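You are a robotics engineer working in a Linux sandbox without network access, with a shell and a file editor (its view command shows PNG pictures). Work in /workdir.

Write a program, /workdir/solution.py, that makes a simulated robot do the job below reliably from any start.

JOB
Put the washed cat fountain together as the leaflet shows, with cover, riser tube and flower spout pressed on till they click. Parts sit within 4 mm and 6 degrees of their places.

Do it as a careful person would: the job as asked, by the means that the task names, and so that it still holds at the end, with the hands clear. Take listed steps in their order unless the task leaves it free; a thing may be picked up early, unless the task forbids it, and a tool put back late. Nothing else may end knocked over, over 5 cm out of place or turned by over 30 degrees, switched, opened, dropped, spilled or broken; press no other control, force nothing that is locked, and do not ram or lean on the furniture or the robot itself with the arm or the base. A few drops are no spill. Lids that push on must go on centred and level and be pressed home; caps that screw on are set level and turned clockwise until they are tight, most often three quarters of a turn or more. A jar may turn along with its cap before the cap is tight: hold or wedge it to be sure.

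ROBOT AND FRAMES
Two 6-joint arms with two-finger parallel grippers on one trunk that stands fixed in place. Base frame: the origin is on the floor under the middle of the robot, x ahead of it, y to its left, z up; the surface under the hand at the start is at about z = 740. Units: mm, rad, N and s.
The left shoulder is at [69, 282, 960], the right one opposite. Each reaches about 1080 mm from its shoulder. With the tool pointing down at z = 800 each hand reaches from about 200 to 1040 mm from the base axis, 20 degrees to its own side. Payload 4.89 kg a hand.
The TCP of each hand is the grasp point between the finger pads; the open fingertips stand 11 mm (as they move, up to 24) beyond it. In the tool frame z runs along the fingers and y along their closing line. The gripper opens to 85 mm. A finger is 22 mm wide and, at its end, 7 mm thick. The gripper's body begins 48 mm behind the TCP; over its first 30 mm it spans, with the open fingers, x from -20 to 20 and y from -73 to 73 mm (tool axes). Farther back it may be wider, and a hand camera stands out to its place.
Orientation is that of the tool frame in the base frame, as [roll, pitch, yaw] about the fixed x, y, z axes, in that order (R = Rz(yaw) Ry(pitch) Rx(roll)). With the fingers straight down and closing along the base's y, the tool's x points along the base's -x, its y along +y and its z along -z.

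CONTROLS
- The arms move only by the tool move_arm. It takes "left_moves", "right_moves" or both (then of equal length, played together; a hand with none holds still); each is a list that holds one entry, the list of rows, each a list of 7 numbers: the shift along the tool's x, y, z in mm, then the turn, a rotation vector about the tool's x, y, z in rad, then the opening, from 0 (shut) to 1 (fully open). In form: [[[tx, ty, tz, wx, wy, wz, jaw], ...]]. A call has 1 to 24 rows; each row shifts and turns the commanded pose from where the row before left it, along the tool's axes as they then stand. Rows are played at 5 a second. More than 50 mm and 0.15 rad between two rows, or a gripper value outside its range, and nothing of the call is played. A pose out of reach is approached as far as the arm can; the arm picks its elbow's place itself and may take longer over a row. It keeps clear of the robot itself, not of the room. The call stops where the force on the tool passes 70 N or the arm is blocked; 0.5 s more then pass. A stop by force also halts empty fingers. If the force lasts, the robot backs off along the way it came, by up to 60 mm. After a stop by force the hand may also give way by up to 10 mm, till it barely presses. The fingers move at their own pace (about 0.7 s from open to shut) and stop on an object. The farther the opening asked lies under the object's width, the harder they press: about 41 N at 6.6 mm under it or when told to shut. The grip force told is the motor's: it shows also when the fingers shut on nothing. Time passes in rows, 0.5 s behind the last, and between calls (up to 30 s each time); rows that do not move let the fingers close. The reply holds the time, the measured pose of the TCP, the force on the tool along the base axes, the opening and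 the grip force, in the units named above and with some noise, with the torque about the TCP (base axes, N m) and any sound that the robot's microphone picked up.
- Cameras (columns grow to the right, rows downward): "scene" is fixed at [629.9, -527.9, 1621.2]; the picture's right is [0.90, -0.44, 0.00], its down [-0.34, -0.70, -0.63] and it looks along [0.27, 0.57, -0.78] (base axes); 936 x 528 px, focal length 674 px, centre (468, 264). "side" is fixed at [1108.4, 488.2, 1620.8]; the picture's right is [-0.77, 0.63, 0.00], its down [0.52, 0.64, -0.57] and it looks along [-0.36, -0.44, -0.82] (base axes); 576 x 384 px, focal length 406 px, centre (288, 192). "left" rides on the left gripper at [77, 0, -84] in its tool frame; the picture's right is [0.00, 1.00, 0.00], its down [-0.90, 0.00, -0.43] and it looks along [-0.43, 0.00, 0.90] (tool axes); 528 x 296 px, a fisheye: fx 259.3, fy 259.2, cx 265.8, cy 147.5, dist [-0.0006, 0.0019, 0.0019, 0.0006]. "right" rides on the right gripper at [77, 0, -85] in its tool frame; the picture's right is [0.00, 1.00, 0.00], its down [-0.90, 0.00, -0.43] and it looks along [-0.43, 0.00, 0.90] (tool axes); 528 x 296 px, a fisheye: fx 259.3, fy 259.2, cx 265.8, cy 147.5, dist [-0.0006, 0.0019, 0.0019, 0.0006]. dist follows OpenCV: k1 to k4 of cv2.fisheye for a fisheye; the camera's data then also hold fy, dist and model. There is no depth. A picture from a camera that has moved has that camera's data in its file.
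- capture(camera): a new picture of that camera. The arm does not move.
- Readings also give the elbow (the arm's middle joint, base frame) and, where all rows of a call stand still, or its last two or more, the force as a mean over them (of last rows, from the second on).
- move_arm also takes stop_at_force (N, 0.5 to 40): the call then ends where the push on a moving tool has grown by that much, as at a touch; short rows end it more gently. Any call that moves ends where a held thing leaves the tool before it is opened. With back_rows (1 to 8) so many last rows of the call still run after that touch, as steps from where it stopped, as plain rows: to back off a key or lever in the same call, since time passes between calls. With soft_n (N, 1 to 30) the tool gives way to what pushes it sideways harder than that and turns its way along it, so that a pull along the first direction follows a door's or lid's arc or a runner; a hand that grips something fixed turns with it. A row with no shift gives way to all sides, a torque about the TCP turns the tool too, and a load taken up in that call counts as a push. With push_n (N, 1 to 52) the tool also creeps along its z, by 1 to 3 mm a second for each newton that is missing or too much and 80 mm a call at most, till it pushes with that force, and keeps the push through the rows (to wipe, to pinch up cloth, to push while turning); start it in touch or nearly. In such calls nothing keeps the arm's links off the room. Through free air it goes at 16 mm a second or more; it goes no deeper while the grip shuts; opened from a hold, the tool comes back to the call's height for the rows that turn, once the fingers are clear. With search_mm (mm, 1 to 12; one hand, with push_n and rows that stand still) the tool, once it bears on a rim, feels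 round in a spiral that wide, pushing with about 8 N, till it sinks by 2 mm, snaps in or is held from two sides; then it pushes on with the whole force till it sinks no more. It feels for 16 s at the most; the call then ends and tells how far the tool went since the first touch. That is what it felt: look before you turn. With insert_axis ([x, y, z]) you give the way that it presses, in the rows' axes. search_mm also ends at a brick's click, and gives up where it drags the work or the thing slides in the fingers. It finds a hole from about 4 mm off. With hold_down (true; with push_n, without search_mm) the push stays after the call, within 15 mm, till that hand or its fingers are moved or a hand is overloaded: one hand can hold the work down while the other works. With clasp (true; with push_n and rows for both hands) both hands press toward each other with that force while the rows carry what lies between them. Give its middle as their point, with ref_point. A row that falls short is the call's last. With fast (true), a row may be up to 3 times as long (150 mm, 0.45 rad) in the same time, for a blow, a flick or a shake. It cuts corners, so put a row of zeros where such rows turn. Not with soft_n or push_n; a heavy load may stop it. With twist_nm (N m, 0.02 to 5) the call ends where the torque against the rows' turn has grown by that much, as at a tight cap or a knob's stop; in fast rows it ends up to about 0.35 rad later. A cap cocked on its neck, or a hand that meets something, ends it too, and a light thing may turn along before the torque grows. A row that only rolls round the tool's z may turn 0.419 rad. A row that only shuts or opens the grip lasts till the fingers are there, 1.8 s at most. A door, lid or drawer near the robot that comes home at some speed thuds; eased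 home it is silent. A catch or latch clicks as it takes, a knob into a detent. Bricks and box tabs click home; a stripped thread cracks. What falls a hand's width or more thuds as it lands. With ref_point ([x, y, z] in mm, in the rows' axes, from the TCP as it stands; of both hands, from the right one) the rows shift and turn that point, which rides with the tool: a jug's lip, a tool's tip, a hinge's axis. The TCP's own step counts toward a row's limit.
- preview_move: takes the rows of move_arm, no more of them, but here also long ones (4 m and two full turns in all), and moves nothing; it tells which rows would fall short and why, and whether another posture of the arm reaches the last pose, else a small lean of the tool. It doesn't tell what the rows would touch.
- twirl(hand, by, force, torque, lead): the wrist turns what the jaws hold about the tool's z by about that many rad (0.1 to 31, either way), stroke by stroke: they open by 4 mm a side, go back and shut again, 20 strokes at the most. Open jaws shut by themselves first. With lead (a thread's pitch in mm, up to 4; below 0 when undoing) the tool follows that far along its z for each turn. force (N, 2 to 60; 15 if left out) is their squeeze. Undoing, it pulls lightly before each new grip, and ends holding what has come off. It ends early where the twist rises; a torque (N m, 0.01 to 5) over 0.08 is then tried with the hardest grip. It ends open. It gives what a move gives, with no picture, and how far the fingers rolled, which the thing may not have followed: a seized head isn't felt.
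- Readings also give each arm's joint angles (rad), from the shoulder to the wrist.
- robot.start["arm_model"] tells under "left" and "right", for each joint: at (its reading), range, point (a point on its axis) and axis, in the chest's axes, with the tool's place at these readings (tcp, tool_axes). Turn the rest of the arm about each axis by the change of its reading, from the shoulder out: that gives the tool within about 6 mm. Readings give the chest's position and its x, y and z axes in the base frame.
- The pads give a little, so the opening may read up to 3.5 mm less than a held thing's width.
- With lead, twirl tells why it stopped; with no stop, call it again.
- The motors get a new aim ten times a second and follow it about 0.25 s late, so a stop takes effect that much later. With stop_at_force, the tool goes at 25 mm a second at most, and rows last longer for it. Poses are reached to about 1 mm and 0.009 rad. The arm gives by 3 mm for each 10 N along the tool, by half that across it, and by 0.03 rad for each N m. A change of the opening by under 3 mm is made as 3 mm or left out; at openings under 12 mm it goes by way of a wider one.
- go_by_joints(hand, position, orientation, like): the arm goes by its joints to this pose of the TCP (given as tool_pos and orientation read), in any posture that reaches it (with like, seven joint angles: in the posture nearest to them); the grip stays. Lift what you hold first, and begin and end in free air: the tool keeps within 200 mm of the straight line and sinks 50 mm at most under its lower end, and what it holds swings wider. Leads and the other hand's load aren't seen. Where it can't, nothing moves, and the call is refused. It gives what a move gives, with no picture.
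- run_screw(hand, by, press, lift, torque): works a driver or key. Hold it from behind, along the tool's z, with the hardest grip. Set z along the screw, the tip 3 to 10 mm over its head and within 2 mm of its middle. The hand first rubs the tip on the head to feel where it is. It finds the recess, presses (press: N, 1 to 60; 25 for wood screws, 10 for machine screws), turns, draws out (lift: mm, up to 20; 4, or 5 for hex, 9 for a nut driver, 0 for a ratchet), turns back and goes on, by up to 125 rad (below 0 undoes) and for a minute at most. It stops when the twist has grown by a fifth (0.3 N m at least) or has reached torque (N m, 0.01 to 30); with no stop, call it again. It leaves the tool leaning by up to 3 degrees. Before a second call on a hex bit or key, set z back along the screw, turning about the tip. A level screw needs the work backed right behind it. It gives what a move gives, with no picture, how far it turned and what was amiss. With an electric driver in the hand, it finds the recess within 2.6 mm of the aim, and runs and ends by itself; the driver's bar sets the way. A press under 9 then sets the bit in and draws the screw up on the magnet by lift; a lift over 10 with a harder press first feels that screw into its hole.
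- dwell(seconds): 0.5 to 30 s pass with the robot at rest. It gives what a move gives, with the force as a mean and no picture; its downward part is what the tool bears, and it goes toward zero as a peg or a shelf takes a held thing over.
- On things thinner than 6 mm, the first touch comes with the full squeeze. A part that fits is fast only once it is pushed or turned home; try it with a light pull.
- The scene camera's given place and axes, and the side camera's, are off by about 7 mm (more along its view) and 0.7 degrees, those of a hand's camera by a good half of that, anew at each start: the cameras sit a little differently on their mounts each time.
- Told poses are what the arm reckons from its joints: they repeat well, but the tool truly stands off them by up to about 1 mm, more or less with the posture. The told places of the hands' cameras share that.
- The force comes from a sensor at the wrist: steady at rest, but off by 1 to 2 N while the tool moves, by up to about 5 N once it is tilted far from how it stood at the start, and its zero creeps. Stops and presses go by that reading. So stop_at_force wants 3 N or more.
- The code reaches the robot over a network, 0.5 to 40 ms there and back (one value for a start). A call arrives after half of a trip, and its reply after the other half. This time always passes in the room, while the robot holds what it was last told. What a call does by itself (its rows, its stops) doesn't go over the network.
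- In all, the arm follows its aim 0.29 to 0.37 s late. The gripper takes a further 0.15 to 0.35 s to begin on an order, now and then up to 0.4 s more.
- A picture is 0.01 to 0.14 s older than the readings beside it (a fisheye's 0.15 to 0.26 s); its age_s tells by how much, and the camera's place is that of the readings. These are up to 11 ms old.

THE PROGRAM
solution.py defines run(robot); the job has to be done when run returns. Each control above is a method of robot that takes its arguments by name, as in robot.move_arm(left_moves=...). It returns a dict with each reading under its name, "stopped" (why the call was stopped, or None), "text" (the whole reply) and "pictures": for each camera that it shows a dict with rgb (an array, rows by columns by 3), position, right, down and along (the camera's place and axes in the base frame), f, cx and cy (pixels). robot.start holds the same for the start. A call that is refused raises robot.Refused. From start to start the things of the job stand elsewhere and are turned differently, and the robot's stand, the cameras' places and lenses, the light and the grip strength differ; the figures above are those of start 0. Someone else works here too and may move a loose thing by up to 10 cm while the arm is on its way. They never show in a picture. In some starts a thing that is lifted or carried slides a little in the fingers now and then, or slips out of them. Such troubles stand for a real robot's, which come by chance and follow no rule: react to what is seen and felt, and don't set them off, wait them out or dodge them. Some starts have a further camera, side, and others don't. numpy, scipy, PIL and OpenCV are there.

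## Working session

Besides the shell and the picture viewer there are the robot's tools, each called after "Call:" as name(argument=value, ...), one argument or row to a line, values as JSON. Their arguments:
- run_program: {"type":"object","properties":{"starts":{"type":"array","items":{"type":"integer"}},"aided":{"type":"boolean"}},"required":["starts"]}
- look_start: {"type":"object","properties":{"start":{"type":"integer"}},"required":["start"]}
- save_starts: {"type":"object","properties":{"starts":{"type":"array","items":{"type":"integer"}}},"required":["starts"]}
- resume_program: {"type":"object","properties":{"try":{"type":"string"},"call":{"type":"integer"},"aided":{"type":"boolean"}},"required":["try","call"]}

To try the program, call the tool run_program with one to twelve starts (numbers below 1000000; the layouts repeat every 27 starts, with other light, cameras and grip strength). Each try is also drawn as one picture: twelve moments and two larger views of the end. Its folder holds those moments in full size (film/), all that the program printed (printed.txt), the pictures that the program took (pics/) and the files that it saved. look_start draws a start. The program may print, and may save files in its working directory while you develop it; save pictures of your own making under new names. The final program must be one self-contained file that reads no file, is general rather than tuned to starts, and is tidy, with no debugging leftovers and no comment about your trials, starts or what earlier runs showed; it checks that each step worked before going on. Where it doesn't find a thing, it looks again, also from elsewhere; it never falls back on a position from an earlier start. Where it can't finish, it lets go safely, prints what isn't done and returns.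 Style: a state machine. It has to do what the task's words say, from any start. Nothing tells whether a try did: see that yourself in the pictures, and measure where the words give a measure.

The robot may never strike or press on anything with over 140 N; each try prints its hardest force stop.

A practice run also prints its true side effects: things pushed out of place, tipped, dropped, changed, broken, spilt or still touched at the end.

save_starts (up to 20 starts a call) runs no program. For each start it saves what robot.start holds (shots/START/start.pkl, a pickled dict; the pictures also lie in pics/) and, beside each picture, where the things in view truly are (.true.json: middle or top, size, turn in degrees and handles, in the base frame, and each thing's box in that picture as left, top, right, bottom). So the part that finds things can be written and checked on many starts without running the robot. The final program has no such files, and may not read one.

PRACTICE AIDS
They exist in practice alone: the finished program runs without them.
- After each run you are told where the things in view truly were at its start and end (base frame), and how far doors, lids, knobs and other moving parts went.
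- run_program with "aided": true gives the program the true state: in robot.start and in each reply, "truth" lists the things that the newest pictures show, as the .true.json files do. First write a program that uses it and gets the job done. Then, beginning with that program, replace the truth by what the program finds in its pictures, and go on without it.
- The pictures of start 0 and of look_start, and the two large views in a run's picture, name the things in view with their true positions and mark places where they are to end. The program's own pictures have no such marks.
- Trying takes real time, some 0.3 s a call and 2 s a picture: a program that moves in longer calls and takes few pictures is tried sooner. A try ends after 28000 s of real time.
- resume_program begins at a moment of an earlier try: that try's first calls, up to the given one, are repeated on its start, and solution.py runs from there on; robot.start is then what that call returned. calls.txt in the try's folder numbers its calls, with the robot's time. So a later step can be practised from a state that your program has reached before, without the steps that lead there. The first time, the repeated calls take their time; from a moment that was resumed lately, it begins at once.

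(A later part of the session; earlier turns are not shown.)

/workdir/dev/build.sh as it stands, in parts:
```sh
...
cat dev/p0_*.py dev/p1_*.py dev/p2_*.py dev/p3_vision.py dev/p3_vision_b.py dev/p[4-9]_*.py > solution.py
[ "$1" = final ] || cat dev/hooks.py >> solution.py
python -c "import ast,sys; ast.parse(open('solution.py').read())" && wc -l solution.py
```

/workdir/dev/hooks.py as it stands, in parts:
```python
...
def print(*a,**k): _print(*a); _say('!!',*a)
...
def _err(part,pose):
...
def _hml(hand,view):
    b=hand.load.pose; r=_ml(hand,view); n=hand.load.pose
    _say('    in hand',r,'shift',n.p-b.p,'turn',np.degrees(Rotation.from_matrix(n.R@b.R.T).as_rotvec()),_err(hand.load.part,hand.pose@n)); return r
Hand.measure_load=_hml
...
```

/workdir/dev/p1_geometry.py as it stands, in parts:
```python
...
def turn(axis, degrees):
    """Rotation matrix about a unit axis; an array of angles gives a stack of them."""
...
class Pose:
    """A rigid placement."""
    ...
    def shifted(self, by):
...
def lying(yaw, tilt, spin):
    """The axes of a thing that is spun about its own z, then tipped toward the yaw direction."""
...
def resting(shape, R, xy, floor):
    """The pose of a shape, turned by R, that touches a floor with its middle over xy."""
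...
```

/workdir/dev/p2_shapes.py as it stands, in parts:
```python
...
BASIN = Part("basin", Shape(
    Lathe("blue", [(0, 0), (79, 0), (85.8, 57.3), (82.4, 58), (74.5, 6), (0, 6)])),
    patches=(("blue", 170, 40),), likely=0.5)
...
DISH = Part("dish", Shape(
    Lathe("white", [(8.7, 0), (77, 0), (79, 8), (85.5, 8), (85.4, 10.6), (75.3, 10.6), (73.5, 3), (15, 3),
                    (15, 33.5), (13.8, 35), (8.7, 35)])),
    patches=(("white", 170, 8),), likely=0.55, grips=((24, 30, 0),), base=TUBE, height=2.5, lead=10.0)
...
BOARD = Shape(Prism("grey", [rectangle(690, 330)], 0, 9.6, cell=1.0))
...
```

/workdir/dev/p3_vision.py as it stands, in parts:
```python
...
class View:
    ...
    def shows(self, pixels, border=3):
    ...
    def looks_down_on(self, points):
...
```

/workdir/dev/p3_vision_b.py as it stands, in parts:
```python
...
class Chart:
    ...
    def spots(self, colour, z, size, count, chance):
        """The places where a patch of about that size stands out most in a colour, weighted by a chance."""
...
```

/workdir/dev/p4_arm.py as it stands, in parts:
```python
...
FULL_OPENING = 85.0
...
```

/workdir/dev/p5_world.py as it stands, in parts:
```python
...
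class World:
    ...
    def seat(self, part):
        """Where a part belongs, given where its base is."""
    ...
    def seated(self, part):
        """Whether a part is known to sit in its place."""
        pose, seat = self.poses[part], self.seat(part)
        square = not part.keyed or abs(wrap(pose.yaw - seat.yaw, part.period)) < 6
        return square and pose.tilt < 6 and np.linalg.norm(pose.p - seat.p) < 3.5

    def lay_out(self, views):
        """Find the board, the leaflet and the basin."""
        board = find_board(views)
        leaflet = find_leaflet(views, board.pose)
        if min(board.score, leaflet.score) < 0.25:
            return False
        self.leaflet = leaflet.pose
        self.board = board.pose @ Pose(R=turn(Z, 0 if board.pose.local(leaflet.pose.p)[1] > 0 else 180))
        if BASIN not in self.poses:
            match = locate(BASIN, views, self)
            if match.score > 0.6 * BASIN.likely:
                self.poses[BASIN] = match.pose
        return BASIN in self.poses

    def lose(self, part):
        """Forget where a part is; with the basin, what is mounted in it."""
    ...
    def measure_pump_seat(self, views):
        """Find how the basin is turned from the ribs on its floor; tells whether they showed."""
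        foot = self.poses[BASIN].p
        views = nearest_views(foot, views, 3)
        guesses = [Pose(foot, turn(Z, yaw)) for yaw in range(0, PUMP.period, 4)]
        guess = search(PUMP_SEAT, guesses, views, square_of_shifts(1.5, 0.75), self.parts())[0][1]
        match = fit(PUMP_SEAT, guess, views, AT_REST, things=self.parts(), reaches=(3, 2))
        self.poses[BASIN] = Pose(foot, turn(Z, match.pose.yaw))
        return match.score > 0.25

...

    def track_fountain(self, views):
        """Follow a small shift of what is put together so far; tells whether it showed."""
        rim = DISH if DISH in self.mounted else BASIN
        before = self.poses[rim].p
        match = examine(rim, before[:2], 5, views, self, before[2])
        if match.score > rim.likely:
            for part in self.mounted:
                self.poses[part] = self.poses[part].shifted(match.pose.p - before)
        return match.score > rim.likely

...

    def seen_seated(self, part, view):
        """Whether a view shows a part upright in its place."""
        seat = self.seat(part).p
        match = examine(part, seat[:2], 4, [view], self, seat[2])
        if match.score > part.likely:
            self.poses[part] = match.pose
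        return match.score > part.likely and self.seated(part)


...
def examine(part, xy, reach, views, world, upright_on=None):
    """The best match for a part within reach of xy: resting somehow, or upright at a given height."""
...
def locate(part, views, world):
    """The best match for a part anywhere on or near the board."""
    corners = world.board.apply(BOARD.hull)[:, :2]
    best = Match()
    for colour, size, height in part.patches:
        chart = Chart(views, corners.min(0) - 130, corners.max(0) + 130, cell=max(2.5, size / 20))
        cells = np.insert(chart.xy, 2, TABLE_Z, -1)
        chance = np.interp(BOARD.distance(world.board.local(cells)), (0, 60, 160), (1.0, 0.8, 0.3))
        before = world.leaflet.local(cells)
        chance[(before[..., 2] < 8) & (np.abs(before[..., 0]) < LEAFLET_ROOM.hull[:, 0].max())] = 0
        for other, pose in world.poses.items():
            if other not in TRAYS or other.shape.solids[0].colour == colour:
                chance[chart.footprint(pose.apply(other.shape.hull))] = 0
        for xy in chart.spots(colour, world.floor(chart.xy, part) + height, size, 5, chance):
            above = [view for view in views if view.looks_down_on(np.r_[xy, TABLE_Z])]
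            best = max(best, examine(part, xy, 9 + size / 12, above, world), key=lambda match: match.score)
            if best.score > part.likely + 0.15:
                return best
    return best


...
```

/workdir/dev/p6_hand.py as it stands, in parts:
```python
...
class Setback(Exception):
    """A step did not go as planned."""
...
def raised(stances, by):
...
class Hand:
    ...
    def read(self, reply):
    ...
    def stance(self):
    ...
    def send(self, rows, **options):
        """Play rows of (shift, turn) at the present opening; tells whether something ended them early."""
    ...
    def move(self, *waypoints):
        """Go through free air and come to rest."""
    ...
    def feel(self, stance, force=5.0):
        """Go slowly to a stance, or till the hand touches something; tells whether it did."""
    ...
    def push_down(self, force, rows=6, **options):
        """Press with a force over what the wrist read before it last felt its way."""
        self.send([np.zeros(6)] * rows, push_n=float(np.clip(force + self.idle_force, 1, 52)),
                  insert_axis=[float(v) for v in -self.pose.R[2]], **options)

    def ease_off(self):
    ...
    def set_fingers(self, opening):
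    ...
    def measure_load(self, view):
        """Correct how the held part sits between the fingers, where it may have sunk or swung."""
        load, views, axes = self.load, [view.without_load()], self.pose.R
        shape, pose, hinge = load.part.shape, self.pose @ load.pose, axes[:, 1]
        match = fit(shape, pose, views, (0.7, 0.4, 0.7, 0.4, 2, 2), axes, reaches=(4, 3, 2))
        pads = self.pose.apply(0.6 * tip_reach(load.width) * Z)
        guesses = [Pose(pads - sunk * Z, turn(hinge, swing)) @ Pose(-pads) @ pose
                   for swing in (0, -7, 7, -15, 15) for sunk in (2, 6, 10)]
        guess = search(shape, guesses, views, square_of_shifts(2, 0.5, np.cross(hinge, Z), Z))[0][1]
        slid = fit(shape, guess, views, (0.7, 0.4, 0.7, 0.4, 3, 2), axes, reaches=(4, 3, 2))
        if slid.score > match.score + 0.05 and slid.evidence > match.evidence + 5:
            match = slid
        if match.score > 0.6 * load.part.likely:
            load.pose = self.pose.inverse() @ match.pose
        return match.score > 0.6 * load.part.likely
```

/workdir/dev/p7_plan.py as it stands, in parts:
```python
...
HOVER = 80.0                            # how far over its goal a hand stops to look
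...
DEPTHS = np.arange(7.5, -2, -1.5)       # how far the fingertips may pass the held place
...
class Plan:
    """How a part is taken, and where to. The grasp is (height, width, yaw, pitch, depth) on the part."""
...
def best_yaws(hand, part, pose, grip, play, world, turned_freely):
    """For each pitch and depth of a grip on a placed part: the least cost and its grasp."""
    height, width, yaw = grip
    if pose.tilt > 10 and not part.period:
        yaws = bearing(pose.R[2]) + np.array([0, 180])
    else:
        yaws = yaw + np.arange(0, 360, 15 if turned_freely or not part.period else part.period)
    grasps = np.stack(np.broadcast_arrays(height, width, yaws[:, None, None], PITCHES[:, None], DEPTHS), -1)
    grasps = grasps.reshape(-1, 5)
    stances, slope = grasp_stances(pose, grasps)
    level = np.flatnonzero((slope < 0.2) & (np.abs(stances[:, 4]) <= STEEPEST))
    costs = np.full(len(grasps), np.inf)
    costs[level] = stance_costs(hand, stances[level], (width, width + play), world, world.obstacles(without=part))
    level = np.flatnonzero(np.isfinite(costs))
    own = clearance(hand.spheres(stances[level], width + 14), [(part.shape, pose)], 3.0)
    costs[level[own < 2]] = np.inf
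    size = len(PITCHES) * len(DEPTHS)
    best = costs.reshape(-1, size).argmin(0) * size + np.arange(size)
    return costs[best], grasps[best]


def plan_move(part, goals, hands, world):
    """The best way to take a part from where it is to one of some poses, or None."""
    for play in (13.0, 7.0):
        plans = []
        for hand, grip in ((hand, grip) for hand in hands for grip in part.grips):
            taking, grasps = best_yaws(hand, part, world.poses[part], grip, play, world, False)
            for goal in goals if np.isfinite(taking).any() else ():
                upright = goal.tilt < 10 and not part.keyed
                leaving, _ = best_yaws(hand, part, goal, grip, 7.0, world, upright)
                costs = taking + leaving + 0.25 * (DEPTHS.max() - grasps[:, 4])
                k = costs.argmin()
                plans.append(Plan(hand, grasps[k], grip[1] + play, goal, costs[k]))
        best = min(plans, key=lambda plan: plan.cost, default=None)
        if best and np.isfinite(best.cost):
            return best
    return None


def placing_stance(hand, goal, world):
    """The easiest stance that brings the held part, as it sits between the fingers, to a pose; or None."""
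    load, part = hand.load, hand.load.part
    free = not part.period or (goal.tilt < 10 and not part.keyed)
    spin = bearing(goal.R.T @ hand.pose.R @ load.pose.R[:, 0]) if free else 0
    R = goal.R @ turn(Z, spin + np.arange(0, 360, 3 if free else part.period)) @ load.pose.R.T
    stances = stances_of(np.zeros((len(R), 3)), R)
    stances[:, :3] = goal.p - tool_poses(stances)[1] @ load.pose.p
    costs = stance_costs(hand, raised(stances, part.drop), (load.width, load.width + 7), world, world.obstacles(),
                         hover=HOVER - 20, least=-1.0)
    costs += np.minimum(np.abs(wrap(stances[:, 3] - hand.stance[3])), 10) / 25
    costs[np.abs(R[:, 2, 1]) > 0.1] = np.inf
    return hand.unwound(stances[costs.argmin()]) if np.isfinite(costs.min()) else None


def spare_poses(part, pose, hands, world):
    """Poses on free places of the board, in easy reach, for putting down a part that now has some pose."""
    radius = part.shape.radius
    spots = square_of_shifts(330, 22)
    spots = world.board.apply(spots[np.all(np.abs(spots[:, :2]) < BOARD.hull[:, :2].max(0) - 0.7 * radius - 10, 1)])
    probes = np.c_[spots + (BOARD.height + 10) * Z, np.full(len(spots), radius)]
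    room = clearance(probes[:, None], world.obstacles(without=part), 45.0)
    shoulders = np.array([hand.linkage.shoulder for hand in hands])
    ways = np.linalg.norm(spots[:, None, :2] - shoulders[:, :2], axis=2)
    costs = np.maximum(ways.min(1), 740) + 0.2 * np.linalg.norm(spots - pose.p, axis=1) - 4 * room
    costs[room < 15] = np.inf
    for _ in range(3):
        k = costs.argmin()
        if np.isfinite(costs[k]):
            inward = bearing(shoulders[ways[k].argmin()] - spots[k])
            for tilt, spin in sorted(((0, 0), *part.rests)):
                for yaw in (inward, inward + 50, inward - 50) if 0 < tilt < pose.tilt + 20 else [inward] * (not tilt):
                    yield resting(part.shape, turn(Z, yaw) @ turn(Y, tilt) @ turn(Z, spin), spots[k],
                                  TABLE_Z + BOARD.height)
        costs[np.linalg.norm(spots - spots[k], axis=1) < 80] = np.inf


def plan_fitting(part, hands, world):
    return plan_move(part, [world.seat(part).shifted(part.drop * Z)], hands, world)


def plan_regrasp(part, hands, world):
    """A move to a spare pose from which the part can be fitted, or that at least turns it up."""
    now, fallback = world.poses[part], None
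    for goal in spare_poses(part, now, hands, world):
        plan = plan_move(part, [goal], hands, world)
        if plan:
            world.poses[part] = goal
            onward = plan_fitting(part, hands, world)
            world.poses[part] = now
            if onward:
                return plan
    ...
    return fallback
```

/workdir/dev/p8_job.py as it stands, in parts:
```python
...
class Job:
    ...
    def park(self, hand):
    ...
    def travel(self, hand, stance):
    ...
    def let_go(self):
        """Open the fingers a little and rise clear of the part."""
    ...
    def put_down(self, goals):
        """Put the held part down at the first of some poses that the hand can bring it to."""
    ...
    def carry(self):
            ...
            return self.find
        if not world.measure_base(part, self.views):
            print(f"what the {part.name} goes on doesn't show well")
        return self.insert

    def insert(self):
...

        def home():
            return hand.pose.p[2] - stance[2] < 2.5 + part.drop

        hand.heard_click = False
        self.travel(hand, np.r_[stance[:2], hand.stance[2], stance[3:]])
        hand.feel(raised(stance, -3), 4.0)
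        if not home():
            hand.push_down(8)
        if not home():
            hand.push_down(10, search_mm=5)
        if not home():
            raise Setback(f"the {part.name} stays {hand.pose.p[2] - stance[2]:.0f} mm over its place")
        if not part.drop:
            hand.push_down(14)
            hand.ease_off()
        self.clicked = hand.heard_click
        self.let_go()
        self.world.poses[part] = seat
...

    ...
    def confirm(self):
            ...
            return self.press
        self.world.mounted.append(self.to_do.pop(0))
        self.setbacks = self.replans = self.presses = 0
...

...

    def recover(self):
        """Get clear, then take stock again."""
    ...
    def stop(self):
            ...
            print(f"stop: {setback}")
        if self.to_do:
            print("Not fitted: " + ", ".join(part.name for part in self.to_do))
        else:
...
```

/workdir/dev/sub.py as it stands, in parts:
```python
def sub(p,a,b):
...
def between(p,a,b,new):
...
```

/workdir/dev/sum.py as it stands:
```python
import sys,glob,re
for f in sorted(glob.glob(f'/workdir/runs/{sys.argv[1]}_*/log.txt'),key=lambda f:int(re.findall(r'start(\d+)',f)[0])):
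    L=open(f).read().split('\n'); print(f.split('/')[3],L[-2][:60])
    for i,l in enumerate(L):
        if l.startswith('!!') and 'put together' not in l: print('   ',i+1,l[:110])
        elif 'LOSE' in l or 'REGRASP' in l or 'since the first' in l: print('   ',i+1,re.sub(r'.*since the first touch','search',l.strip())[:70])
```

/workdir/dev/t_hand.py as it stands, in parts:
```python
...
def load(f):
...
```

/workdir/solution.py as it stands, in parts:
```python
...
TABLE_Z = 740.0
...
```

```bash
cd /workdir/dev; cat > /tmp/e1.py <<'EOF'
exec(open('/workdir/dev/sub.py').read())
sub('p5_world.py','np.linalg.norm(pose.p - seat.p) < 3.5','np.linalg.norm(pose.p - seat.p) < 4')
sub('p5_world.py','''    def lay_out(self, views):''','''    def mount(self, part):
        """Count a seated part as a piece of the fountain."""
        pose = self.poses[part]
        self.poses[part] = Pose((*pose.p[:2], self.seat(part).p[2]), turn(Z, pose.yaw))
        self.mounted.append(part)

    def lay_out(self, views):''')
between('p5_world.py','    def track_fountain(self, views):','    def seen_seated(self','''    def sideways_shift(self, part, reach, views):
        """How far a mounted part stands beside its known place, or None if it doesn't show."""
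        before = self.poses[part].p
        match = examine(part, before[:2], reach, views, self, before[2])
        if match.score < 0.8 * part.likely:
            return None
        from_above = all(view.looks_down_on(before + part.shape.height * Z) for view in views)
        return (match.pose.p - before) * (from_above, from_above, 0)

    def track_fountain(self, views):
        """Follow a small shift of what is put together so far; tells whether it showed."""
        shift = self.sideways_shift(DISH if DISH in self.mounted else BASIN, 5, views)
        for part in self.mounted if shift is not None else ():
            self.poses[part] = self.poses[part].shifted(shift)
        return shift is not None

    def measure_base(self, part, views):
        """Measure what a part goes on, as far as that shows."""
        if part.base is BASIN:
            self.measure_pump_seat(views)
        elif (shift := self.sideways_shift(part.base, 3, views)) is not None:
            self.poses[part.base] = self.poses[part.base].shifted(shift)

''')
sub('p5_world.py','''        self.poses[BASIN] = Pose(foot, turn(Z, match.pose.yaw))
        return match.score > 0.25''','''        if match.score > 0.25:
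            self.poses[BASIN] = Pose(foot, turn(Z, match.pose.yaw))
        return match.score > 0.25''')
sub('p5_world.py','''            best = max(best, examine(part, xy, 9 + size / 12, above, world), key=lambda match: match.score)
''','''            match = examine(part, xy, 9 + size / 12, above, world)
            if match.score > best.score and match.seen > 0.45:
                best = match
''')
sub('p6_hand.py','''        self.send([np.zeros(6)] * rows, push_n=float(np.clip(force + self.idle_force, 1, 52)),
                  insert_axis=[float(v) for v in -self.pose.R[2]], **options)
''','''        return self.send([np.zeros(6)] * rows, push_n=float(np.clip(force + self.idle_force, 1, 52)),
                         insert_axis=[float(v) for v in -self.pose.R[2]], **options)

    def feel_for_hole(self):
        """Rub the held part round on what it bears on; tells whether it sank in or is held from two sides."""
        return self.push_down(10, search_mm=5)
''')
sub('p6_hand.py','for sunk in (2, 6, 10)]','for sunk in (-6, -2, 2, 6, 10)]')
sub('p7_plan.py','if pose.tilt > 10 and not part.period:','if 10 < pose.tilt < 170 and not part.period:')
between('p7_plan.py','            for tilt, spin in sorted(((0, 0), *part.rests)):','        costs[np.linalg.norm(spots - spots[k]','''            for tilt, spin in sorted((UPRIGHT, *part.rests)):
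                for yaw in (0, 45, -45, 90, -90) if tilt or part.keyed else [0]:
                    yield resting(part.shape, lying(inward + yaw, tilt, spin), spots[k], TABLE_Z + BOARD.height)
''')
sub('p7_plan.py','''        plan = plan_move(part, [goal], hands, world)
        if plan:''','''        if goal.tilt < now.tilt + 20 and (plan := plan_move(part, goal, hands, world)):''')
sub('p7_plan.py','plan_move(part, [world.seat(part).shifted(part.drop * Z)], hands, world)','plan_move(part, world.seat(part).shifted(part.drop * Z), hands, world)')
between('p7_plan.py','def plan_move(part, goals','def placing_stance','''def plan_move(part, goal, hands, world):
    """The best way to take a part from where it is to another pose, or None."""
    for play in (13.0, 7.0):
        plans = []
        for hand, grip in ((hand, grip) for hand in hands for grip in part.grips):
            taking, grasps = best_yaws(hand, part, world.poses[part], grip, play, world, False)
            if np.isfinite(taking).any():
                leaving, _ = best_yaws(hand, part, goal, grip, 7.0, world, goal.tilt < 10 and not part.keyed)
                costs = taking + leaving + 0.25 * (DEPTHS.max() - grasps[:, 4])
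                plans.append(Plan(hand, grasps[costs.argmin()], grip[1] + play, goal, costs.min()))
        best = min(plans, key=lambda plan: plan.cost, default=None)
        if best and np.isfinite(best.cost):
            return best
    return None


''')
sub('p8_job.py','''        if not world.measure_base(part, self.views):
            print(f"what the {part.name} goes on doesn't show well")
''','''        world.measure_base(part, self.views)
''')
between('p8_job.py','''
        def home():''','        self.clicked = hand.heard_click\n        self.let_go()','''        hand.heard_click = False
        self.travel(hand, np.r_[stance[:2], hand.stance[2], stance[3:]])
        hand.feel(raised(stance, -3), 4.0)
        hand.push_down(9, rows=9)
        highest = stance[2] + (part.drop + part.lead) / 2 + 0.5
        if hand.pose.p[2] > highest and hand.feel_for_hole():
            highest = stance[2] + part.lead - 1.5
        if hand.pose.p[2] > highest:
            raise Setback(f"the {part.name} stays {hand.pose.p[2] - stance[2]:.0f} mm over its place")
        hand.ease_off()
''')
sub('p8_job.py','self.world.mounted.append(self.to_do.pop(0))','self.world.mount(self.to_do.pop(0))')
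between('p8_job.py','    def recover(self):','        if self.to_do:\n            print("Not','''    def get_clear(self):
        """Let go of what isn't properly held, and rise."""
        hand = self.hand
        if hand.load and hand.width < hand.load.width - 6:
            self.world.poses[hand.load.part] = hand.pose @ hand.load.pose
            hand.load = None
        elif not hand.load and hand.width > hand.opening + 3:
            hand.set_fingers(hand.width + 9)
        hand.move(raised(hand.stance, np.clip(TABLE_Z + 180 - hand.pose.p[2], 5, HOVER + 30)))

    def recover(self):
        """Get clear, then take stock again."""
        self.get_clear()
        if self.hand.load:
            return self.set_aside if self.regrasping else self.carry
        self.hand.set_fingers(FULL_OPENING)
        self.views, self.replans = [], 0
        if not self.calibrated:
            return self.survey
        self.world.lose(self.part)
        return self.find

    def stop(self):
        """Leave the hands empty and clear, and tell what isn't done."""
        try:
            self.get_clear()
            if self.hand.load:
                self.put_down(self.spare_poses())
            self.park(self.hand)
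        except (Setback, GiveUp, self.robot.Refused) as setback:
            print(f"stop: {setback}")
''')
sub('hooks.py',"_err(hand.load.part,hand.pose@n)); return r","_err(hand.load.part,hand.pose@n),'NOMINAL',_err(hand.load.part,hand.pose@b)[4:].split('tilt')[0]); return r")
EOF
python /tmp/e1.py && ./build.sh; (timeout 560 python t_find.py 0 1 2 6 7 11 12 > /tmp/f1.txt 2>&1 & timeout 560 python t_find.py 18 19 22 25 26 9 13 > /tmp/f2.txt 2>&1; wait); cat /tmp/f1.txt /tmp/f2.txt
```

```text
1743 solution.py
0 bas 78 e1 dis 100 e3 flo 86 e2 cov 95 e1 imp 67 e2 pum 72 e2 fil 66 e0 ris 100 e3 t8
1 bas 84 e1 dis 99 e2 flo 83 e3 cov 86 e2 imp 83 e3 pum 76 e2 fil 71 e0 ris 95 e3 t8
2 bas 94 e0 dis 100 e1 flo 80 e4 cov 90 e2 imp 74 e2 pum 73 e1 fil 72 e1 ris 93 e2 t8
6 bas 97 e1 dis 98 e1 flo 87 e0 cov 89 e1 imp 49 e1 pum 67 e1 fil 72 e0 ris 96 e1 t17
7 bas 86 e1 dis 100 e2 flo 90 e4 cov 96 e1 imp 79 e3 pum 75 e2 fil 77 e1 ris 87 e1 t10
11 bas 91 e1 dis 98 e2 flo 84 e2 cov 86 e1 imp 47 e7!! pum 73 e1 fil 71 e1 ris 99 e2 t11
12 bas 86 e1 dis 99 e1 flo 87 e2 cov 91 e1 imp 59 e2 pum 67 e1 fil 70 e1 ris 89 e1 t9
18 bas 78 e1 dis 99 e1 flo 85 e3 cov 88 e2 imp 78 e3 pum 79 e2 fil 70 e2 ris 99 e3 t8
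19 bas 86 e0 dis 99 e1 flo 86 e3 cov 94 e2 imp 73 e2 pum 81 e0 fil 71 e1 ris 93 e2 t12
22 bas 63 e1 dis 99 e3 flo 68 e3 cov 89 e1 imp 65 e1 pum 79 e1 fil 66 e1 ris 83 e1 t13
25 bas 83 e1 dis 97 e1 flo 77 e1 cov 93 e1 imp 77 e3 pum 71 e1 fil 74 e1 ris 96 e1 t8
26 bas 84 e1 dis 98 e2 flo 79 e1 cov 92 e0 imp 58 e1 pum 67 e1 fil 75 e1 ris 98 e1 t8
9 bas 83 e1 dis 98 e2 flo 83 e1 cov 87 e0 imp 73 e2 pum 73 e2 fil 75 e1 ris 73 e2 t11
13 bas 95 e1 dis 99 e2 flo 88 e1 cov 91 e0 imp 73 e1 pum 85 e1 fil 69 e1 ris 94 e1 t8
```

Call:
run_program(
  starts=[0,1,2,3,5,6,7,8,9,10,11,12],
  aided=true,
)

```text
start 0: the program ran to its end; ended at 384 s after 204 calls; force stops 0; side effects: none; picture: runs/017_start0/film.png
truly, at the start (base frame, mm): fountain basin middle [737.0, 46.0, 779.0], turned -94.0 degrees; fountain pump middle [695.0, 228.0, 764.0], turned 104.0 degrees; pump impeller middle [754.0, 377.0, 765.0], turned 30.0 degrees; drinking dish middle [898.0, -222.0, 767.0], turned 18.0 degrees; carbon filter ring middle [940.0, 98.0, 758.0], turned -138.0 degrees; impeller cover middle [875.0, 214.0, 762.0], turned -51.0 degrees; riser tube middle [753.0, 191.0, 758.0], turned 94.0 degrees; flower spout middle [956.0, 346.0, 763.0], turned 49.0 degrees
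truly, at the end (base frame, mm): fountain basin middle [737.0, 46.0, 779.0], turned -94.0 degrees; fountain pump middle [738.0, 46.0, 771.0], turned 86.0 degrees; pump impeller middle [738.0, 46.0, 779.0], turned 19.0 degrees; drinking dish middle [739.0, 46.0, 817.0], turned 18.0 degrees; carbon filter ring middle [739.0, 46.0, 811.0], turned -136.0 degrees; impeller cover middle [738.0, 46.0, 795.0], turned -51.0 degrees; riser tube middle [738.0, 46.0, 827.0], turned -119.0 degrees; flower spout middle [739.0, 46.0, 861.0], turned 50.0 degrees; tea towel middle [350.0, 794.0, 882.0], its own corners [[175.0, 894.0, 880.0], [177.0, 890.0, 882.0], [183.0, 892.0, 883.0], [188.0, 892.0, 886.0]], 27% lying open
The fountain is put together.

start 1: the program ran to its end; ended at 360 s after 204 calls; force stops 0; side effects: none; picture: runs/017_start1/film.png
truly, at the start (base frame, mm): fountain basin middle [728.0, -70.0, 779.0], turned -99.0 degrees; fountain pump middle [749.0, 158.0, 764.0], turned -80.0 degrees; pump impeller middle [790.0, 281.0, 765.0], turned -45.0 degrees; drinking dish middle [914.0, -278.0, 767.0], turned -92.0 degrees; carbon filter ring middle [979.0, -112.0, 758.0], turned -44.0 degrees; impeller cover middle [910.0, 102.0, 762.0], turned 103.0 degrees; riser tube middle [831.0, 246.0, 779.0], turned -88.0 degrees; flower spout middle [917.0, 331.0, 763.0], turned -105.0 degrees
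truly, at the end (base frame, mm): fountain basin middle [728.0, -71.0, 779.0], turned -99.0 degrees; fountain pump middle [728.0, -71.0, 770.0], turned -99.0 degrees; pump impeller middle [728.0, -71.0, 779.0], turned -44.0 degrees; drinking dish middle [729.0, -71.0, 817.0], turned -92.0 degrees; carbon filter ring middle [729.0, -71.0, 811.0], turned -44.0 degrees; impeller cover middle [728.0, -71.0, 795.0], turned 104.0 degrees; riser tube middle [728.0, -71.0, 827.0], turned -87.0 degrees; flower spout middle [728.0, -71.0, 861.0], turned -105.0 degrees; tea towel middle [386.0, 765.0, 882.0], its own corners [[216.0, 874.0, 880.0], [218.0, 870.0, 882.0], [225.0, 871.0, 883.0], [229.0, 871.0, 886.0]], 27% lying open
The fountain is put together.

start 2: the program ran to its end; ended at 399 s after 206 calls; force stops 0; side effects: none; picture: runs/017_start2/film.png
truly, at the start (base frame, mm): fountain basin middle [742.0, -85.0, 779.0], turned -92.0 degrees; fountain pump middle [758.0, 67.0, 764.0], turned -105.0 degrees; pump impeller middle [762.0, 270.0, 765.0], turned -77.0 degrees; drinking dish middle [884.0, -298.0, 767.0], turned 2.0 degrees; carbon filter ring middle [891.0, -120.0, 758.0], turned -139.0 degrees; impeller cover middle [984.0, 92.0, 762.0], turned -51.0 degrees; riser tube middle [845.0, 195.0, 779.0], turned -92.0 degrees; flower spout middle [1013.0, 269.0, 763.0], turned 25.0 degrees
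truly, at the end (base frame, mm): fountain basin middle [742.0, -85.0, 779.0], turned -92.0 degrees; fountain pump middle [742.0, -86.0, 770.0], turned -92.0 degrees; pump impeller middle [742.0, -85.0, 779.0], turned -77.0 degrees; drinking dish middle [742.0, -85.0, 817.0], turned 2.0 degrees; carbon filter ring middle [742.0, -86.0, 811.0], turned -138.0 degrees; impeller cover middle [742.0, -86.0, 795.0], turned -52.0 degrees; riser tube middle [742.0, -86.0, 827.0], turned -92.0 degrees; flower spout middle [742.0, -86.0, 861.0], turned 26.0 degrees; tea towel middle [437.0, 744.0, 882.0], its own corners [[275.0, 864.0, 880.0], [276.0, 860.0, 882.0], [283.0, 860.0, 883.0], [287.0, 860.0, 886.0]], 27% lying open; ironing board middle [337.0, 746.0, 439.0], turned -2.0 degrees
The fountain is put together.

start 3: the program ran to its end; ended at 400 s after 208 calls; force stops 0; side effects: none; picture: runs/017_start3/film.png
truly, at the start (base frame, mm): fountain basin middle [788.0, -5.0, 779.0], turned -166.0 degrees; fountain pump middle [681.0, 186.0, 764.0], turned -103.0 degrees; pump impeller middle [685.0, 310.0, 765.0], turned 48.0 degrees; drinking dish middle [773.0, -232.0, 767.0], turned 162.0 degrees; carbon filter ring middle [884.0, 174.0, 758.0], turned -142.0 degrees; impeller cover middle [927.0, 48.0, 762.0], turned 121.0 degrees; riser tube middle [789.0, 192.0, 758.0], turned 32.0 degrees; flower spout middle [831.0, 330.0, 763.0], turned -150.0 degrees; tea towel middle [344.0, 757.0, 882.0], its own corners [[171.0, 861.0, 880.0], [173.0, 857.0, 882.0], [180.0, 859.0, 883.0], [185.0, 859.0, 886.0]], 27% lying open
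truly, at the end (base frame, mm): fountain basin middle [789.0, -5.0, 779.0], turned -166.0 degrees; fountain pump middle [790.0, -6.0, 770.0], turned -166.0 degrees; pump impeller middle [790.0, -5.0, 779.0], turned 48.0 degrees; drinking dish middle [791.0, -6.0, 817.0], turned 162.0 degrees; carbon filter ring middle [790.0, -5.0, 811.0], turned -142.0 degrees; impeller cover middle [790.0, -6.0, 795.0], turned 121.0 degrees; riser tube middle [790.0, -6.0, 827.0], turned -157.0 degrees; flower spout middle [790.0, -6.0, 861.0], turned -149.0 degrees; tea towel middle [344.0, 757.0, 882.0], its own corners [[171.0, 861.0, 880.0], [173.0, 857.0, 882.0], [180.0, 859.0, 883.0], [185.0, 859.0, 886.0]], 27% lying open
The fountain is put together.

start 5: the program ran to its end; ended at 463 s after 217 calls; force stops 0; side effects: none; picture: runs/017_start5/film.png
truly, at the start (base frame, mm): fountain basin middle [765.0, -59.0, 779.0], turned -1.0 degrees; fountain pump middle [732.0, 80.0, 764.0], turned 63.0 degrees; pump impeller middle [773.0, 312.0, 765.0], turned -148.0 degrees; drinking dish middle [865.0, -293.0, 767.0], turned 32.0 degrees; carbon filter ring middle [911.0, 121.0, 758.0], turned -39.0 degrees; impeller cover middle [923.0, -4.0, 762.0], turned -124.0 degrees; riser tube middle [771.0, 174.0, 758.0], turned 129.0 degrees; flower spout middle [909.0, 296.0, 763.0], turned -143.0 degrees
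truly, at the end (base frame, mm): fountain basin middle [766.0, -58.0, 779.0], turned -1.0 degrees; fountain pump middle [766.0, -58.0, 770.0], turned -1.0 degrees; pump impeller middle [766.0, -57.0, 779.0], turned -147.0 degrees; drinking dish middle [767.0, -57.0, 817.0], turned 33.0 degrees; carbon filter ring middle [767.0, -58.0, 811.0], turned -39.0 degrees; impeller cover middle [766.0, -58.0, 795.0], turned -123.0 degrees; riser tube middle [766.0, -58.0, 827.0], turned -138.0 degrees; flower spout middle [766.0, -58.0, 861.0], turned -143.0 degrees; tea towel middle [395.0, 744.0, 882.0], its own corners [[225.0, 853.0, 880.0], [227.0, 849.0, 882.0], [234.0, 851.0, 883.0], [239.0, 850.0, 886.0]], 27% lying open; ironing board middle [295.0, 740.0, 439.0], turned 1.0 degrees
The fountain is put together.

start 6: the program ran to its end; ended at 446 s after 232 calls; force stops 0; side effects: none; picture: runs/017_start6/film.png
truly, at the start (base frame, mm): fountain basin middle [746.0, 29.0, 779.0], turned -15.0 degrees; fountain pump middle [732.0, 217.0, 764.0], turned 132.0 degrees; pump impeller middle [649.0, 247.0, 748.0], turned 131.0 degrees; drinking dish middle [897.0, -229.0, 767.0], turned 18.0 degrees; carbon filter ring middle [913.0, 177.0, 758.0], turned 97.0 degrees; impeller cover middle [971.0, -12.0, 762.0], turned 14.0 degrees; riser tube middle [831.0, 295.0, 758.0], turned -60.0 degrees; flower spout middle [895.0, 339.0, 763.0], turned 126.0 degrees
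truly, at the end (base frame, mm): fountain basin middle [746.0, 29.0, 779.0], turned -15.0 degrees; fountain pump middle [746.0, 29.0, 770.0], turned 165.0 degrees; pump impeller middle [746.0, 29.0, 779.0], turned -115.0 degrees; drinking dish middle [746.0, 29.0, 817.0], turned 19.0 degrees; carbon filter ring middle [746.0, 29.0, 811.0], turned 98.0 degrees; impeller cover middle [746.0, 29.0, 795.0], turned 14.0 degrees; riser tube middle [746.0, 29.0, 827.0], turned 71.0 degrees; flower spout middle [746.0, 29.0, 861.0], turned 126.0 degrees
The fountain is put together.

start 7: the program ran to its end; ended at 532 s after 268 calls; force stops 0; side effects: none; picture: runs/017_start7/film.png
truly, at the start (base frame, mm): fountain basin middle [803.0, -10.0, 779.0], turned -88.0 degrees; fountain pump middle [777.0, 167.0, 764.0], turned -86.0 degrees; pump impeller middle [805.0, 301.0, 765.0], turned 33.0 degrees; drinking dish middle [774.0, -231.0, 767.0], turned -111.0 degrees; carbon filter ring middle [940.0, 109.0, 758.0], turned 123.0 degrees; impeller cover middle [842.0, 156.0, 762.0], turned -88.0 degrees; riser tube middle [780.0, 111.0, 758.0], turned -57.0 degrees; flower spout middle [912.0, 355.0, 753.0], turned 114.0 degrees; drying board middle [868.0, -8.0, 749.0], turned -88.0 degrees
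truly, at the end (base frame, mm): fountain basin middle [804.0, -11.0, 779.0], turned -88.0 degrees; fountain pump middle [804.0, -11.0, 770.0], turned -88.0 degrees; pump impeller middle [804.0, -11.0, 779.0], turned 40.0 degrees; drinking dish middle [805.0, -11.0, 817.0], turned -109.0 degrees; carbon filter ring middle [805.0, -11.0, 811.0], turned 119.0 degrees; impeller cover middle [804.0, -11.0, 795.0], turned -88.0 degrees; riser tube middle [804.0, -11.0, 827.0], turned -56.0 degrees; flower spout middle [804.0, -11.0, 861.0], turned 114.0 degrees; tea towel middle [387.0, 755.0, 882.0], its own corners [[216.0, 862.0, 880.0], [217.0, 858.0, 882.0], [224.0, 859.0, 883.0], [229.0, 859.0, 886.0]], 27% lying open
grasp: the fingers met something beside the riser tube
grasp: the fingers met something beside the riser tube
grasp: the fingers met something beside the riser tube
grasp: the fingers met something beside the riser tube
The fountain is put together.

start 8: the program ran to its end; ended at 425 s after 219 calls; force stops 0; side effects: none; picture: runs/017_start8/film.png
truly, at the start (base frame, mm): fountain basin middle [746.0, 4.0, 779.0], turned 85.0 degrees; fountain pump middle [687.0, 159.0, 764.0], turned 47.0 degrees; pump impeller middle [764.0, 271.0, 765.0], turned -24.0 degrees; drinking dish middle [834.0, -250.0, 767.0], turned -75.0 degrees; carbon filter ring middle [891.0, 53.0, 758.0], turned -14.0 degrees; impeller cover middle [816.0, 170.0, 762.0], turned -89.0 degrees; riser tube middle [745.0, 143.0, 758.0], turned 122.0 degrees; flower spout middle [835.0, 338.0, 763.0], turned 78.0 degrees
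truly, at the end (base frame, mm): fountain basin middle [746.0, 4.0, 779.0], turned 85.0 degrees; fountain pump middle [747.0, 4.0, 770.0], turned 86.0 degrees; pump impeller middle [747.0, 4.0, 779.0], turned -26.0 degrees; drinking dish middle [747.0, 4.0, 817.0], turned -73.0 degrees; carbon filter ring middle [747.0, 5.0, 811.0], turned -14.0 degrees; impeller cover middle [747.0, 4.0, 795.0], turned -90.0 degrees; riser tube middle [747.0, 4.0, 827.0], turned -119.0 degrees; flower spout middle [747.0, 4.0, 861.0], turned 78.0 degrees; tea towel middle [372.0, 777.0, 882.0], its own corners [[203.0, 887.0, 880.0], [205.0, 883.0, 882.0], [212.0, 884.0, 883.0], [216.0, 884.0, 886.0]], 27% lying open
grasp: the pump left the fingers
The fountain is put together.

start 9: the program ran to its end; ended at 388 s after 205 calls; force stops 0; side effects: none; picture: runs/017_start9/film.png
truly, at the start (base frame, mm): fountain basin middle [878.0, 45.0, 779.0], turned 83.0 degrees; fountain pump middle [762.0, 225.0, 764.0], turned -25.0 degrees; pump impeller middle [743.0, 298.0, 765.0], turned -66.0 degrees; drinking dish middle [833.0, -171.0, 767.0], turned -93.0 degrees; carbon filter ring middle [926.0, 207.0, 758.0], turned -80.0 degrees; impeller cover middle [1022.0, 177.0, 762.0], turned 104.0 degrees; riser tube middle [874.0, 311.0, 779.0], turned -87.0 degrees; flower spout middle [948.0, 306.0, 763.0], turned 11.0 degrees
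truly, at the end (base frame, mm): fountain basin middle [878.0, 45.0, 779.0], turned 83.0 degrees; fountain pump middle [879.0, 45.0, 770.0], turned -97.0 degrees; pump impeller middle [879.0, 46.0, 779.0], turned 4.0 degrees; drinking dish middle [879.0, 46.0, 817.0], turned -93.0 degrees; carbon filter ring middle [880.0, 46.0, 811.0], turned -74.0 degrees; impeller cover middle [879.0, 45.0, 795.0], turned 104.0 degrees; riser tube middle [879.0, 45.0, 827.0], turned -87.0 degrees; flower spout middle [879.0, 46.0, 861.0], turned 13.0 degrees; tea towel middle [416.0, 819.0, 882.0], its own corners [[244.0, 924.0, 880.0], [246.0, 919.0, 882.0], [252.0, 921.0, 883.0], [257.0, 921.0, 886.0]], 27% lying open
The fountain is put together.

start 10: the program ran to its end; ended at 415 s after 210 calls; force stops 0; side effects: none; picture: runs/017_start10/film.png
truly, at the start (base frame, mm): fountain basin middle [721.0, 18.0, 779.0], turned -102.0 degrees; fountain pump middle [708.0, 147.0, 764.0], turned 170.0 degrees; pump impeller middle [724.0, 196.0, 765.0], turned 22.0 degrees; drinking dish middle [801.0, -302.0, 767.0], turned 165.0 degrees; carbon filter ring middle [905.0, -149.0, 758.0], turned 175.0 degrees; impeller cover middle [993.0, 31.0, 762.0], turned -90.0 degrees; riser tube middle [847.0, 211.0, 758.0], turned -147.0 degrees; flower spout middle [956.0, 255.0, 763.0], turned 37.0 degrees; drying board middle [842.0, -61.0, 749.0], turned -96.0 degrees
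truly, at the end (base frame, mm): fountain basin middle [722.0, 18.0, 779.0], turned -102.0 degrees; fountain pump middle [722.0, 18.0, 771.0], turned 78.0 degrees; pump impeller middle [722.0, 18.0, 779.0], turned 16.0 degrees; drinking dish middle [723.0, 18.0, 817.0], turned 162.0 degrees; carbon filter ring middle [724.0, 17.0, 811.0], turned 172.0 degrees; impeller cover middle [722.0, 18.0, 795.0], turned -90.0 degrees; riser tube middle [722.0, 18.0, 827.0], turned -123.0 degrees; flower spout middle [722.0, 18.0, 861.0], turned 36.0 degrees; tea towel middle [470.0, 760.0, 882.0], its own corners [[315.0, 890.0, 880.0], [316.0, 885.0, 882.0], [323.0, 886.0, 883.0], [328.0, 885.0, 886.0]], 27% lying open; ironing board middle [370.0, 768.0, 439.0], turned -6.0 degrees
The fountain is put together.

start 11: the program ran to its end; ended at 423 s after 215 calls; force stops 0; side effects: none; picture: runs/017_start11/film.png
truly, at the start (base frame, mm): fountain basin middle [784.0, 18.0, 779.0], turned -86.0 degrees; fountain pump middle [704.0, 200.0, 764.0], turned 169.0 degrees; pump impeller middle [642.0, 288.0, 755.0], turned -167.0 degrees; drinking dish middle [755.0, -208.0, 767.0], turned 52.0 degrees; carbon filter ring middle [916.0, 145.0, 758.0], turned 131.0 degrees; impeller cover middle [911.0, -61.0, 762.0], turned -69.0 degrees; riser tube middle [800.0, 196.0, 758.0], turned -11.0 degrees; flower spout middle [936.0, 269.0, 763.0], turned -27.0 degrees
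truly, at the end (base frame, mm): fountain basin middle [785.0, 19.0, 779.0], turned -86.0 degrees; fountain pump middle [786.0, 19.0, 770.0], turned 94.0 degrees; pump impeller middle [786.0, 20.0, 779.0], turned -166.0 degrees; drinking dish middle [786.0, 19.0, 817.0], turned 54.0 degrees; carbon filter ring middle [787.0, 19.0, 811.0], turned 131.0 degrees; impeller cover middle [786.0, 19.0, 795.0], turned -69.0 degrees; riser tube middle [786.0, 19.0, 827.0], turned 179.0 degrees; flower spout middle [786.0, 19.0, 861.0], turned -26.0 degrees; tea towel middle [349.0, 773.0, 882.0], its own corners [[175.0, 875.0, 880.0], [177.0, 871.0, 882.0], [184.0, 873.0, 883.0], [188.0, 873.0, 886.0]], 27% lying open
The fountain is put together.

start 12: the program ran to its end; ended at 445 s after 230 calls; force stops 0; side effects: none; picture: runs/017_start12/film.png
truly, at the start (base frame, mm): fountain basin middle [816.0, -43.0, 779.0], turned -126.0 degrees; fountain pump middle [790.0, 164.0, 764.0], turned 167.0 degrees; pump impeller middle [689.0, 242.0, 755.0], turned 146.0 degrees; drinking dish middle [805.0, -320.0, 767.0], turned 175.0 degrees; carbon filter ring middle [935.0, 111.0, 758.0], turned -93.0 degrees; impeller cover middle [1002.0, 125.0, 762.0], turned -9.0 degrees; riser tube middle [702.0, 131.0, 758.0], turned -142.0 degrees; flower spout middle [926.0, 303.0, 753.0], turned -58.0 degrees; drying board middle [850.0, -55.0, 749.0], turned -93.0 degrees
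truly, at the end (base frame, mm): fountain basin middle [817.0, -44.0, 779.0], turned -125.0 degrees; pump impeller middle [816.0, -44.0, 779.0], turned 157.0 degrees; drinking dish middle [816.0, -43.0, 817.0], turned 179.0 degrees; carbon filter ring middle [816.0, -43.0, 811.0], turned -91.0 degrees; impeller cover middle [816.0, -44.0, 795.0], turned -9.0 degrees; riser tube middle [816.0, -44.0, 827.0], turned -141.0 degrees; flower spout middle [816.0, -44.0, 861.0], turned -58.0 degrees; tea towel middle [445.0, 751.0, 882.0], its own corners [[285.0, 874.0, 880.0], [286.0, 870.0, 882.0], [293.0, 871.0, 883.0], [298.0, 870.0, 886.0]], 27% lying open; ironing board middle [345.0, 755.0, 439.0], turned -3.0 degrees
The fountain is put together.
```

```bash
cd /workdir/dev; cp ../solution.py /workdir/dev/solution_017_dev.txt; python sum.py 017; grep -h "in hand" ../runs/017_*/log.txt | wc -l; python - <<'EOF'
import glob,re,numpy as np
for f in sorted(glob.glob('/workdir/runs/017_*/log.txt')):
    part=''
    for l in open(f):
        m=re.match(r'[A-Z_]+ \[(.*?)\]',l)
        if m: part=m.group(1)
        if 'in hand' in l:
            v=[np.array(x.split(),float) for x in re.findall(r'\[([-0-9. ]+)\]',l)]
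            if max(np.linalg.norm(v[2]),np.linalg.norm(v[3]))>2.5 or 'False' in l: print(f.split('/')[3],part,l.strip()[8:150])
EOF
```

```text
017_start0 END t=384 real 802 pics 52
    61 search: [-0.1, -0.1, -6.4]', 'stopped in row 6 (left hand): it sank an
    274 search: [-0.3, -0.9, -6.1]', 'stopped in row 6 (left hand): it sank an
017_start1 END t=360 real 753 pics 52
    164 search: [-1.1, -0.1, -7.0]', 'stopped in row 6 (left hand): it sank an
    272 search: [-1.1, -0.4, -6.2]', 'stopped in row 6 (left hand): it sank an
017_start2 END t=398 real 835 pics 52
017_start3 END t=400 real 855 pics 53
    84 LOSE flower spout
017_start5 END t=463 real 1014 pics 55
    53 LOSE pump
    306 search: [-1.0, -0.7, -5.9]', 'stopped in row 6 (left hand): it sank an
017_start6 END t=446 real 957 pics 58
    99 search: [1.0, -1.6, -14.3]', 'stopped in row 6 (right hand): it sank a
    151 plan left grasp [  28.    16.  -180.  -112.5   -1.5] pick [823.4 303.9
    226 LOSE dish
    325 search: [-3.5, -1.3, -7.5]', 'stopped in row 6 (left hand): it sank an
017_start7 END t=532 real 1100 pics 67
    147 plan right grasp [ 28.   16.  360.   97.5  -1.5] pick [775.9 112.6 782
    158 !! grasp: the fingers met something beside the riser tube
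    162 LOSE riser tube
    168 plan left grasp [ 28.   16.    0.  120.    1.5] pick [767.5 109.9 776.
    179 !! grasp: the fingers met something beside the riser tube
    183 LOSE riser tube
    189 plan left grasp [ 28.   16.    0.  120.    1.5] pick [768.3 110.6 776.
    199 !! grasp: the fingers met something beside the riser tube
    203 LOSE riser tube
    209 plan left grasp [ 28.   16.    0.  120.    1.5] pick [768.7 110.6 776.
    219 !! grasp: the fingers met something beside the riser tube
    223 LOSE riser tube
    229 plan left grasp [ 28.   16.  360.  120.    1.5] pick [768.3 111.  776.
    382 search: [-1.1, 0.5, -6.4]', 'stopped in row 6 (left hand): it sank and
017_start8 END t=425 real 946 pics 55
    59 !! grasp: the pump left the fingers
    63 LOSE pump
    202 search: [0.4, 1.9, -8.3]', 'stopped in row 6 (left hand): it sank and 
017_start9 END t=388 real 840 pics 53
    82 LOSE riser tube
    292 search: [-0.8, -0.5, -6.7]', 'stopped in row 6 (left hand): it sank an
017_start10 END t=415 real 870 pics 53
    111 plan left grasp [   9.    31.6 -180.  -112.5    7.5] pick [981.5  36.3
    291 search: [-0.6, -0.3, -5.9]', 'stopped in row 6 (left hand): it sank an
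017_start11 END t=423 real 916 pics 56
    207 LOSE dish
017_start12 END t=445 real 953 pics 62
    168 LOSE riser tube
    232 LOSE dish
    280 LOSE flower spout
86
017_start0 flower spout True shift [-0.1 -0.2  0.3] turn [-0.3  0.3 -0.1] ERR [-2.1  0.1  1.2] tilt 1 dyaw 0 NOMINAL [-2.4  0.3  1.5]
017_start10 dish True shift [0.5 0.  0.1] turn [ 0.1 -0.1 -0. ] ERR [-2.9  0.9  0.6] tilt 1 NOMINAL [-2.4  0.8  0.7]
017_start2 flower spout True shift [ 0.4 -0.3 -0. ] turn [ 0.2  0.4 -0.4] ERR [-2.7  0.   0.3] tilt 1 dyaw -0 NOMINAL [-2.3  0.2  0.4]
017_start5 flower spout True shift [-0.1  0.   0.4] turn [ 0.  -0.1 -0. ] ERR [-2.6 -0.   0.9] tilt 1 dyaw -1 NOMINAL [-2.7 -0.1  1.3]
017_start6 riser tube True shift [-1.   0.1 -0.5] turn [-0.2  0.3 -0.4] ERR [0.8 1.7 2.4] tilt 0 NOMINAL [0.2 0.8 3.1]
017_start6 flower spout True shift [-0.  -0.2  0.5] turn [-0.1  0.3  0.1] ERR [-1.8  0.9  1.5] tilt 0 dyaw -0 NOMINAL [-1.8  1.1  2. ]
017_start7 flower spout True shift [ 0.7  0.3 -0.4] turn [-0.2 -0.  -0.3] ERR [1.  2.  1.2] tilt 0 dyaw -0 NOMINAL [0.7 1.3 1. ]
017_start8 dish True shift [-0.2 -0.5  2.4] turn [ 0.3  0.3 -0. ] ERR [ 0.1 -1.   0.4] tilt 1 NOMINAL [-0.1 -0.6  2.8]
017_start8 flower spout True shift [ 0.2 -0.6  0.2] turn [ 0.5  0.5 -0.1] ERR [-2.2 -1.2  0.7] tilt 1 dyaw -0 NOMINAL [-2.  -0.7  0.9]
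017_start9 dish True shift [ 0.3  0.3 -0.1] turn [-0.1 -0.1  0. ] ERR [-2.6  0.3 -0.2] tilt 1 NOMINAL [-2.2  0.1 -0.2]
017_start9 flower spout True shift [0.5 0.1 0.5] turn [ 0.   0.8 -0. ] ERR [-2.2  1.4  0.3] tilt 0 dyaw -0 NOMINAL [-2.1  1.3  0.9]
```

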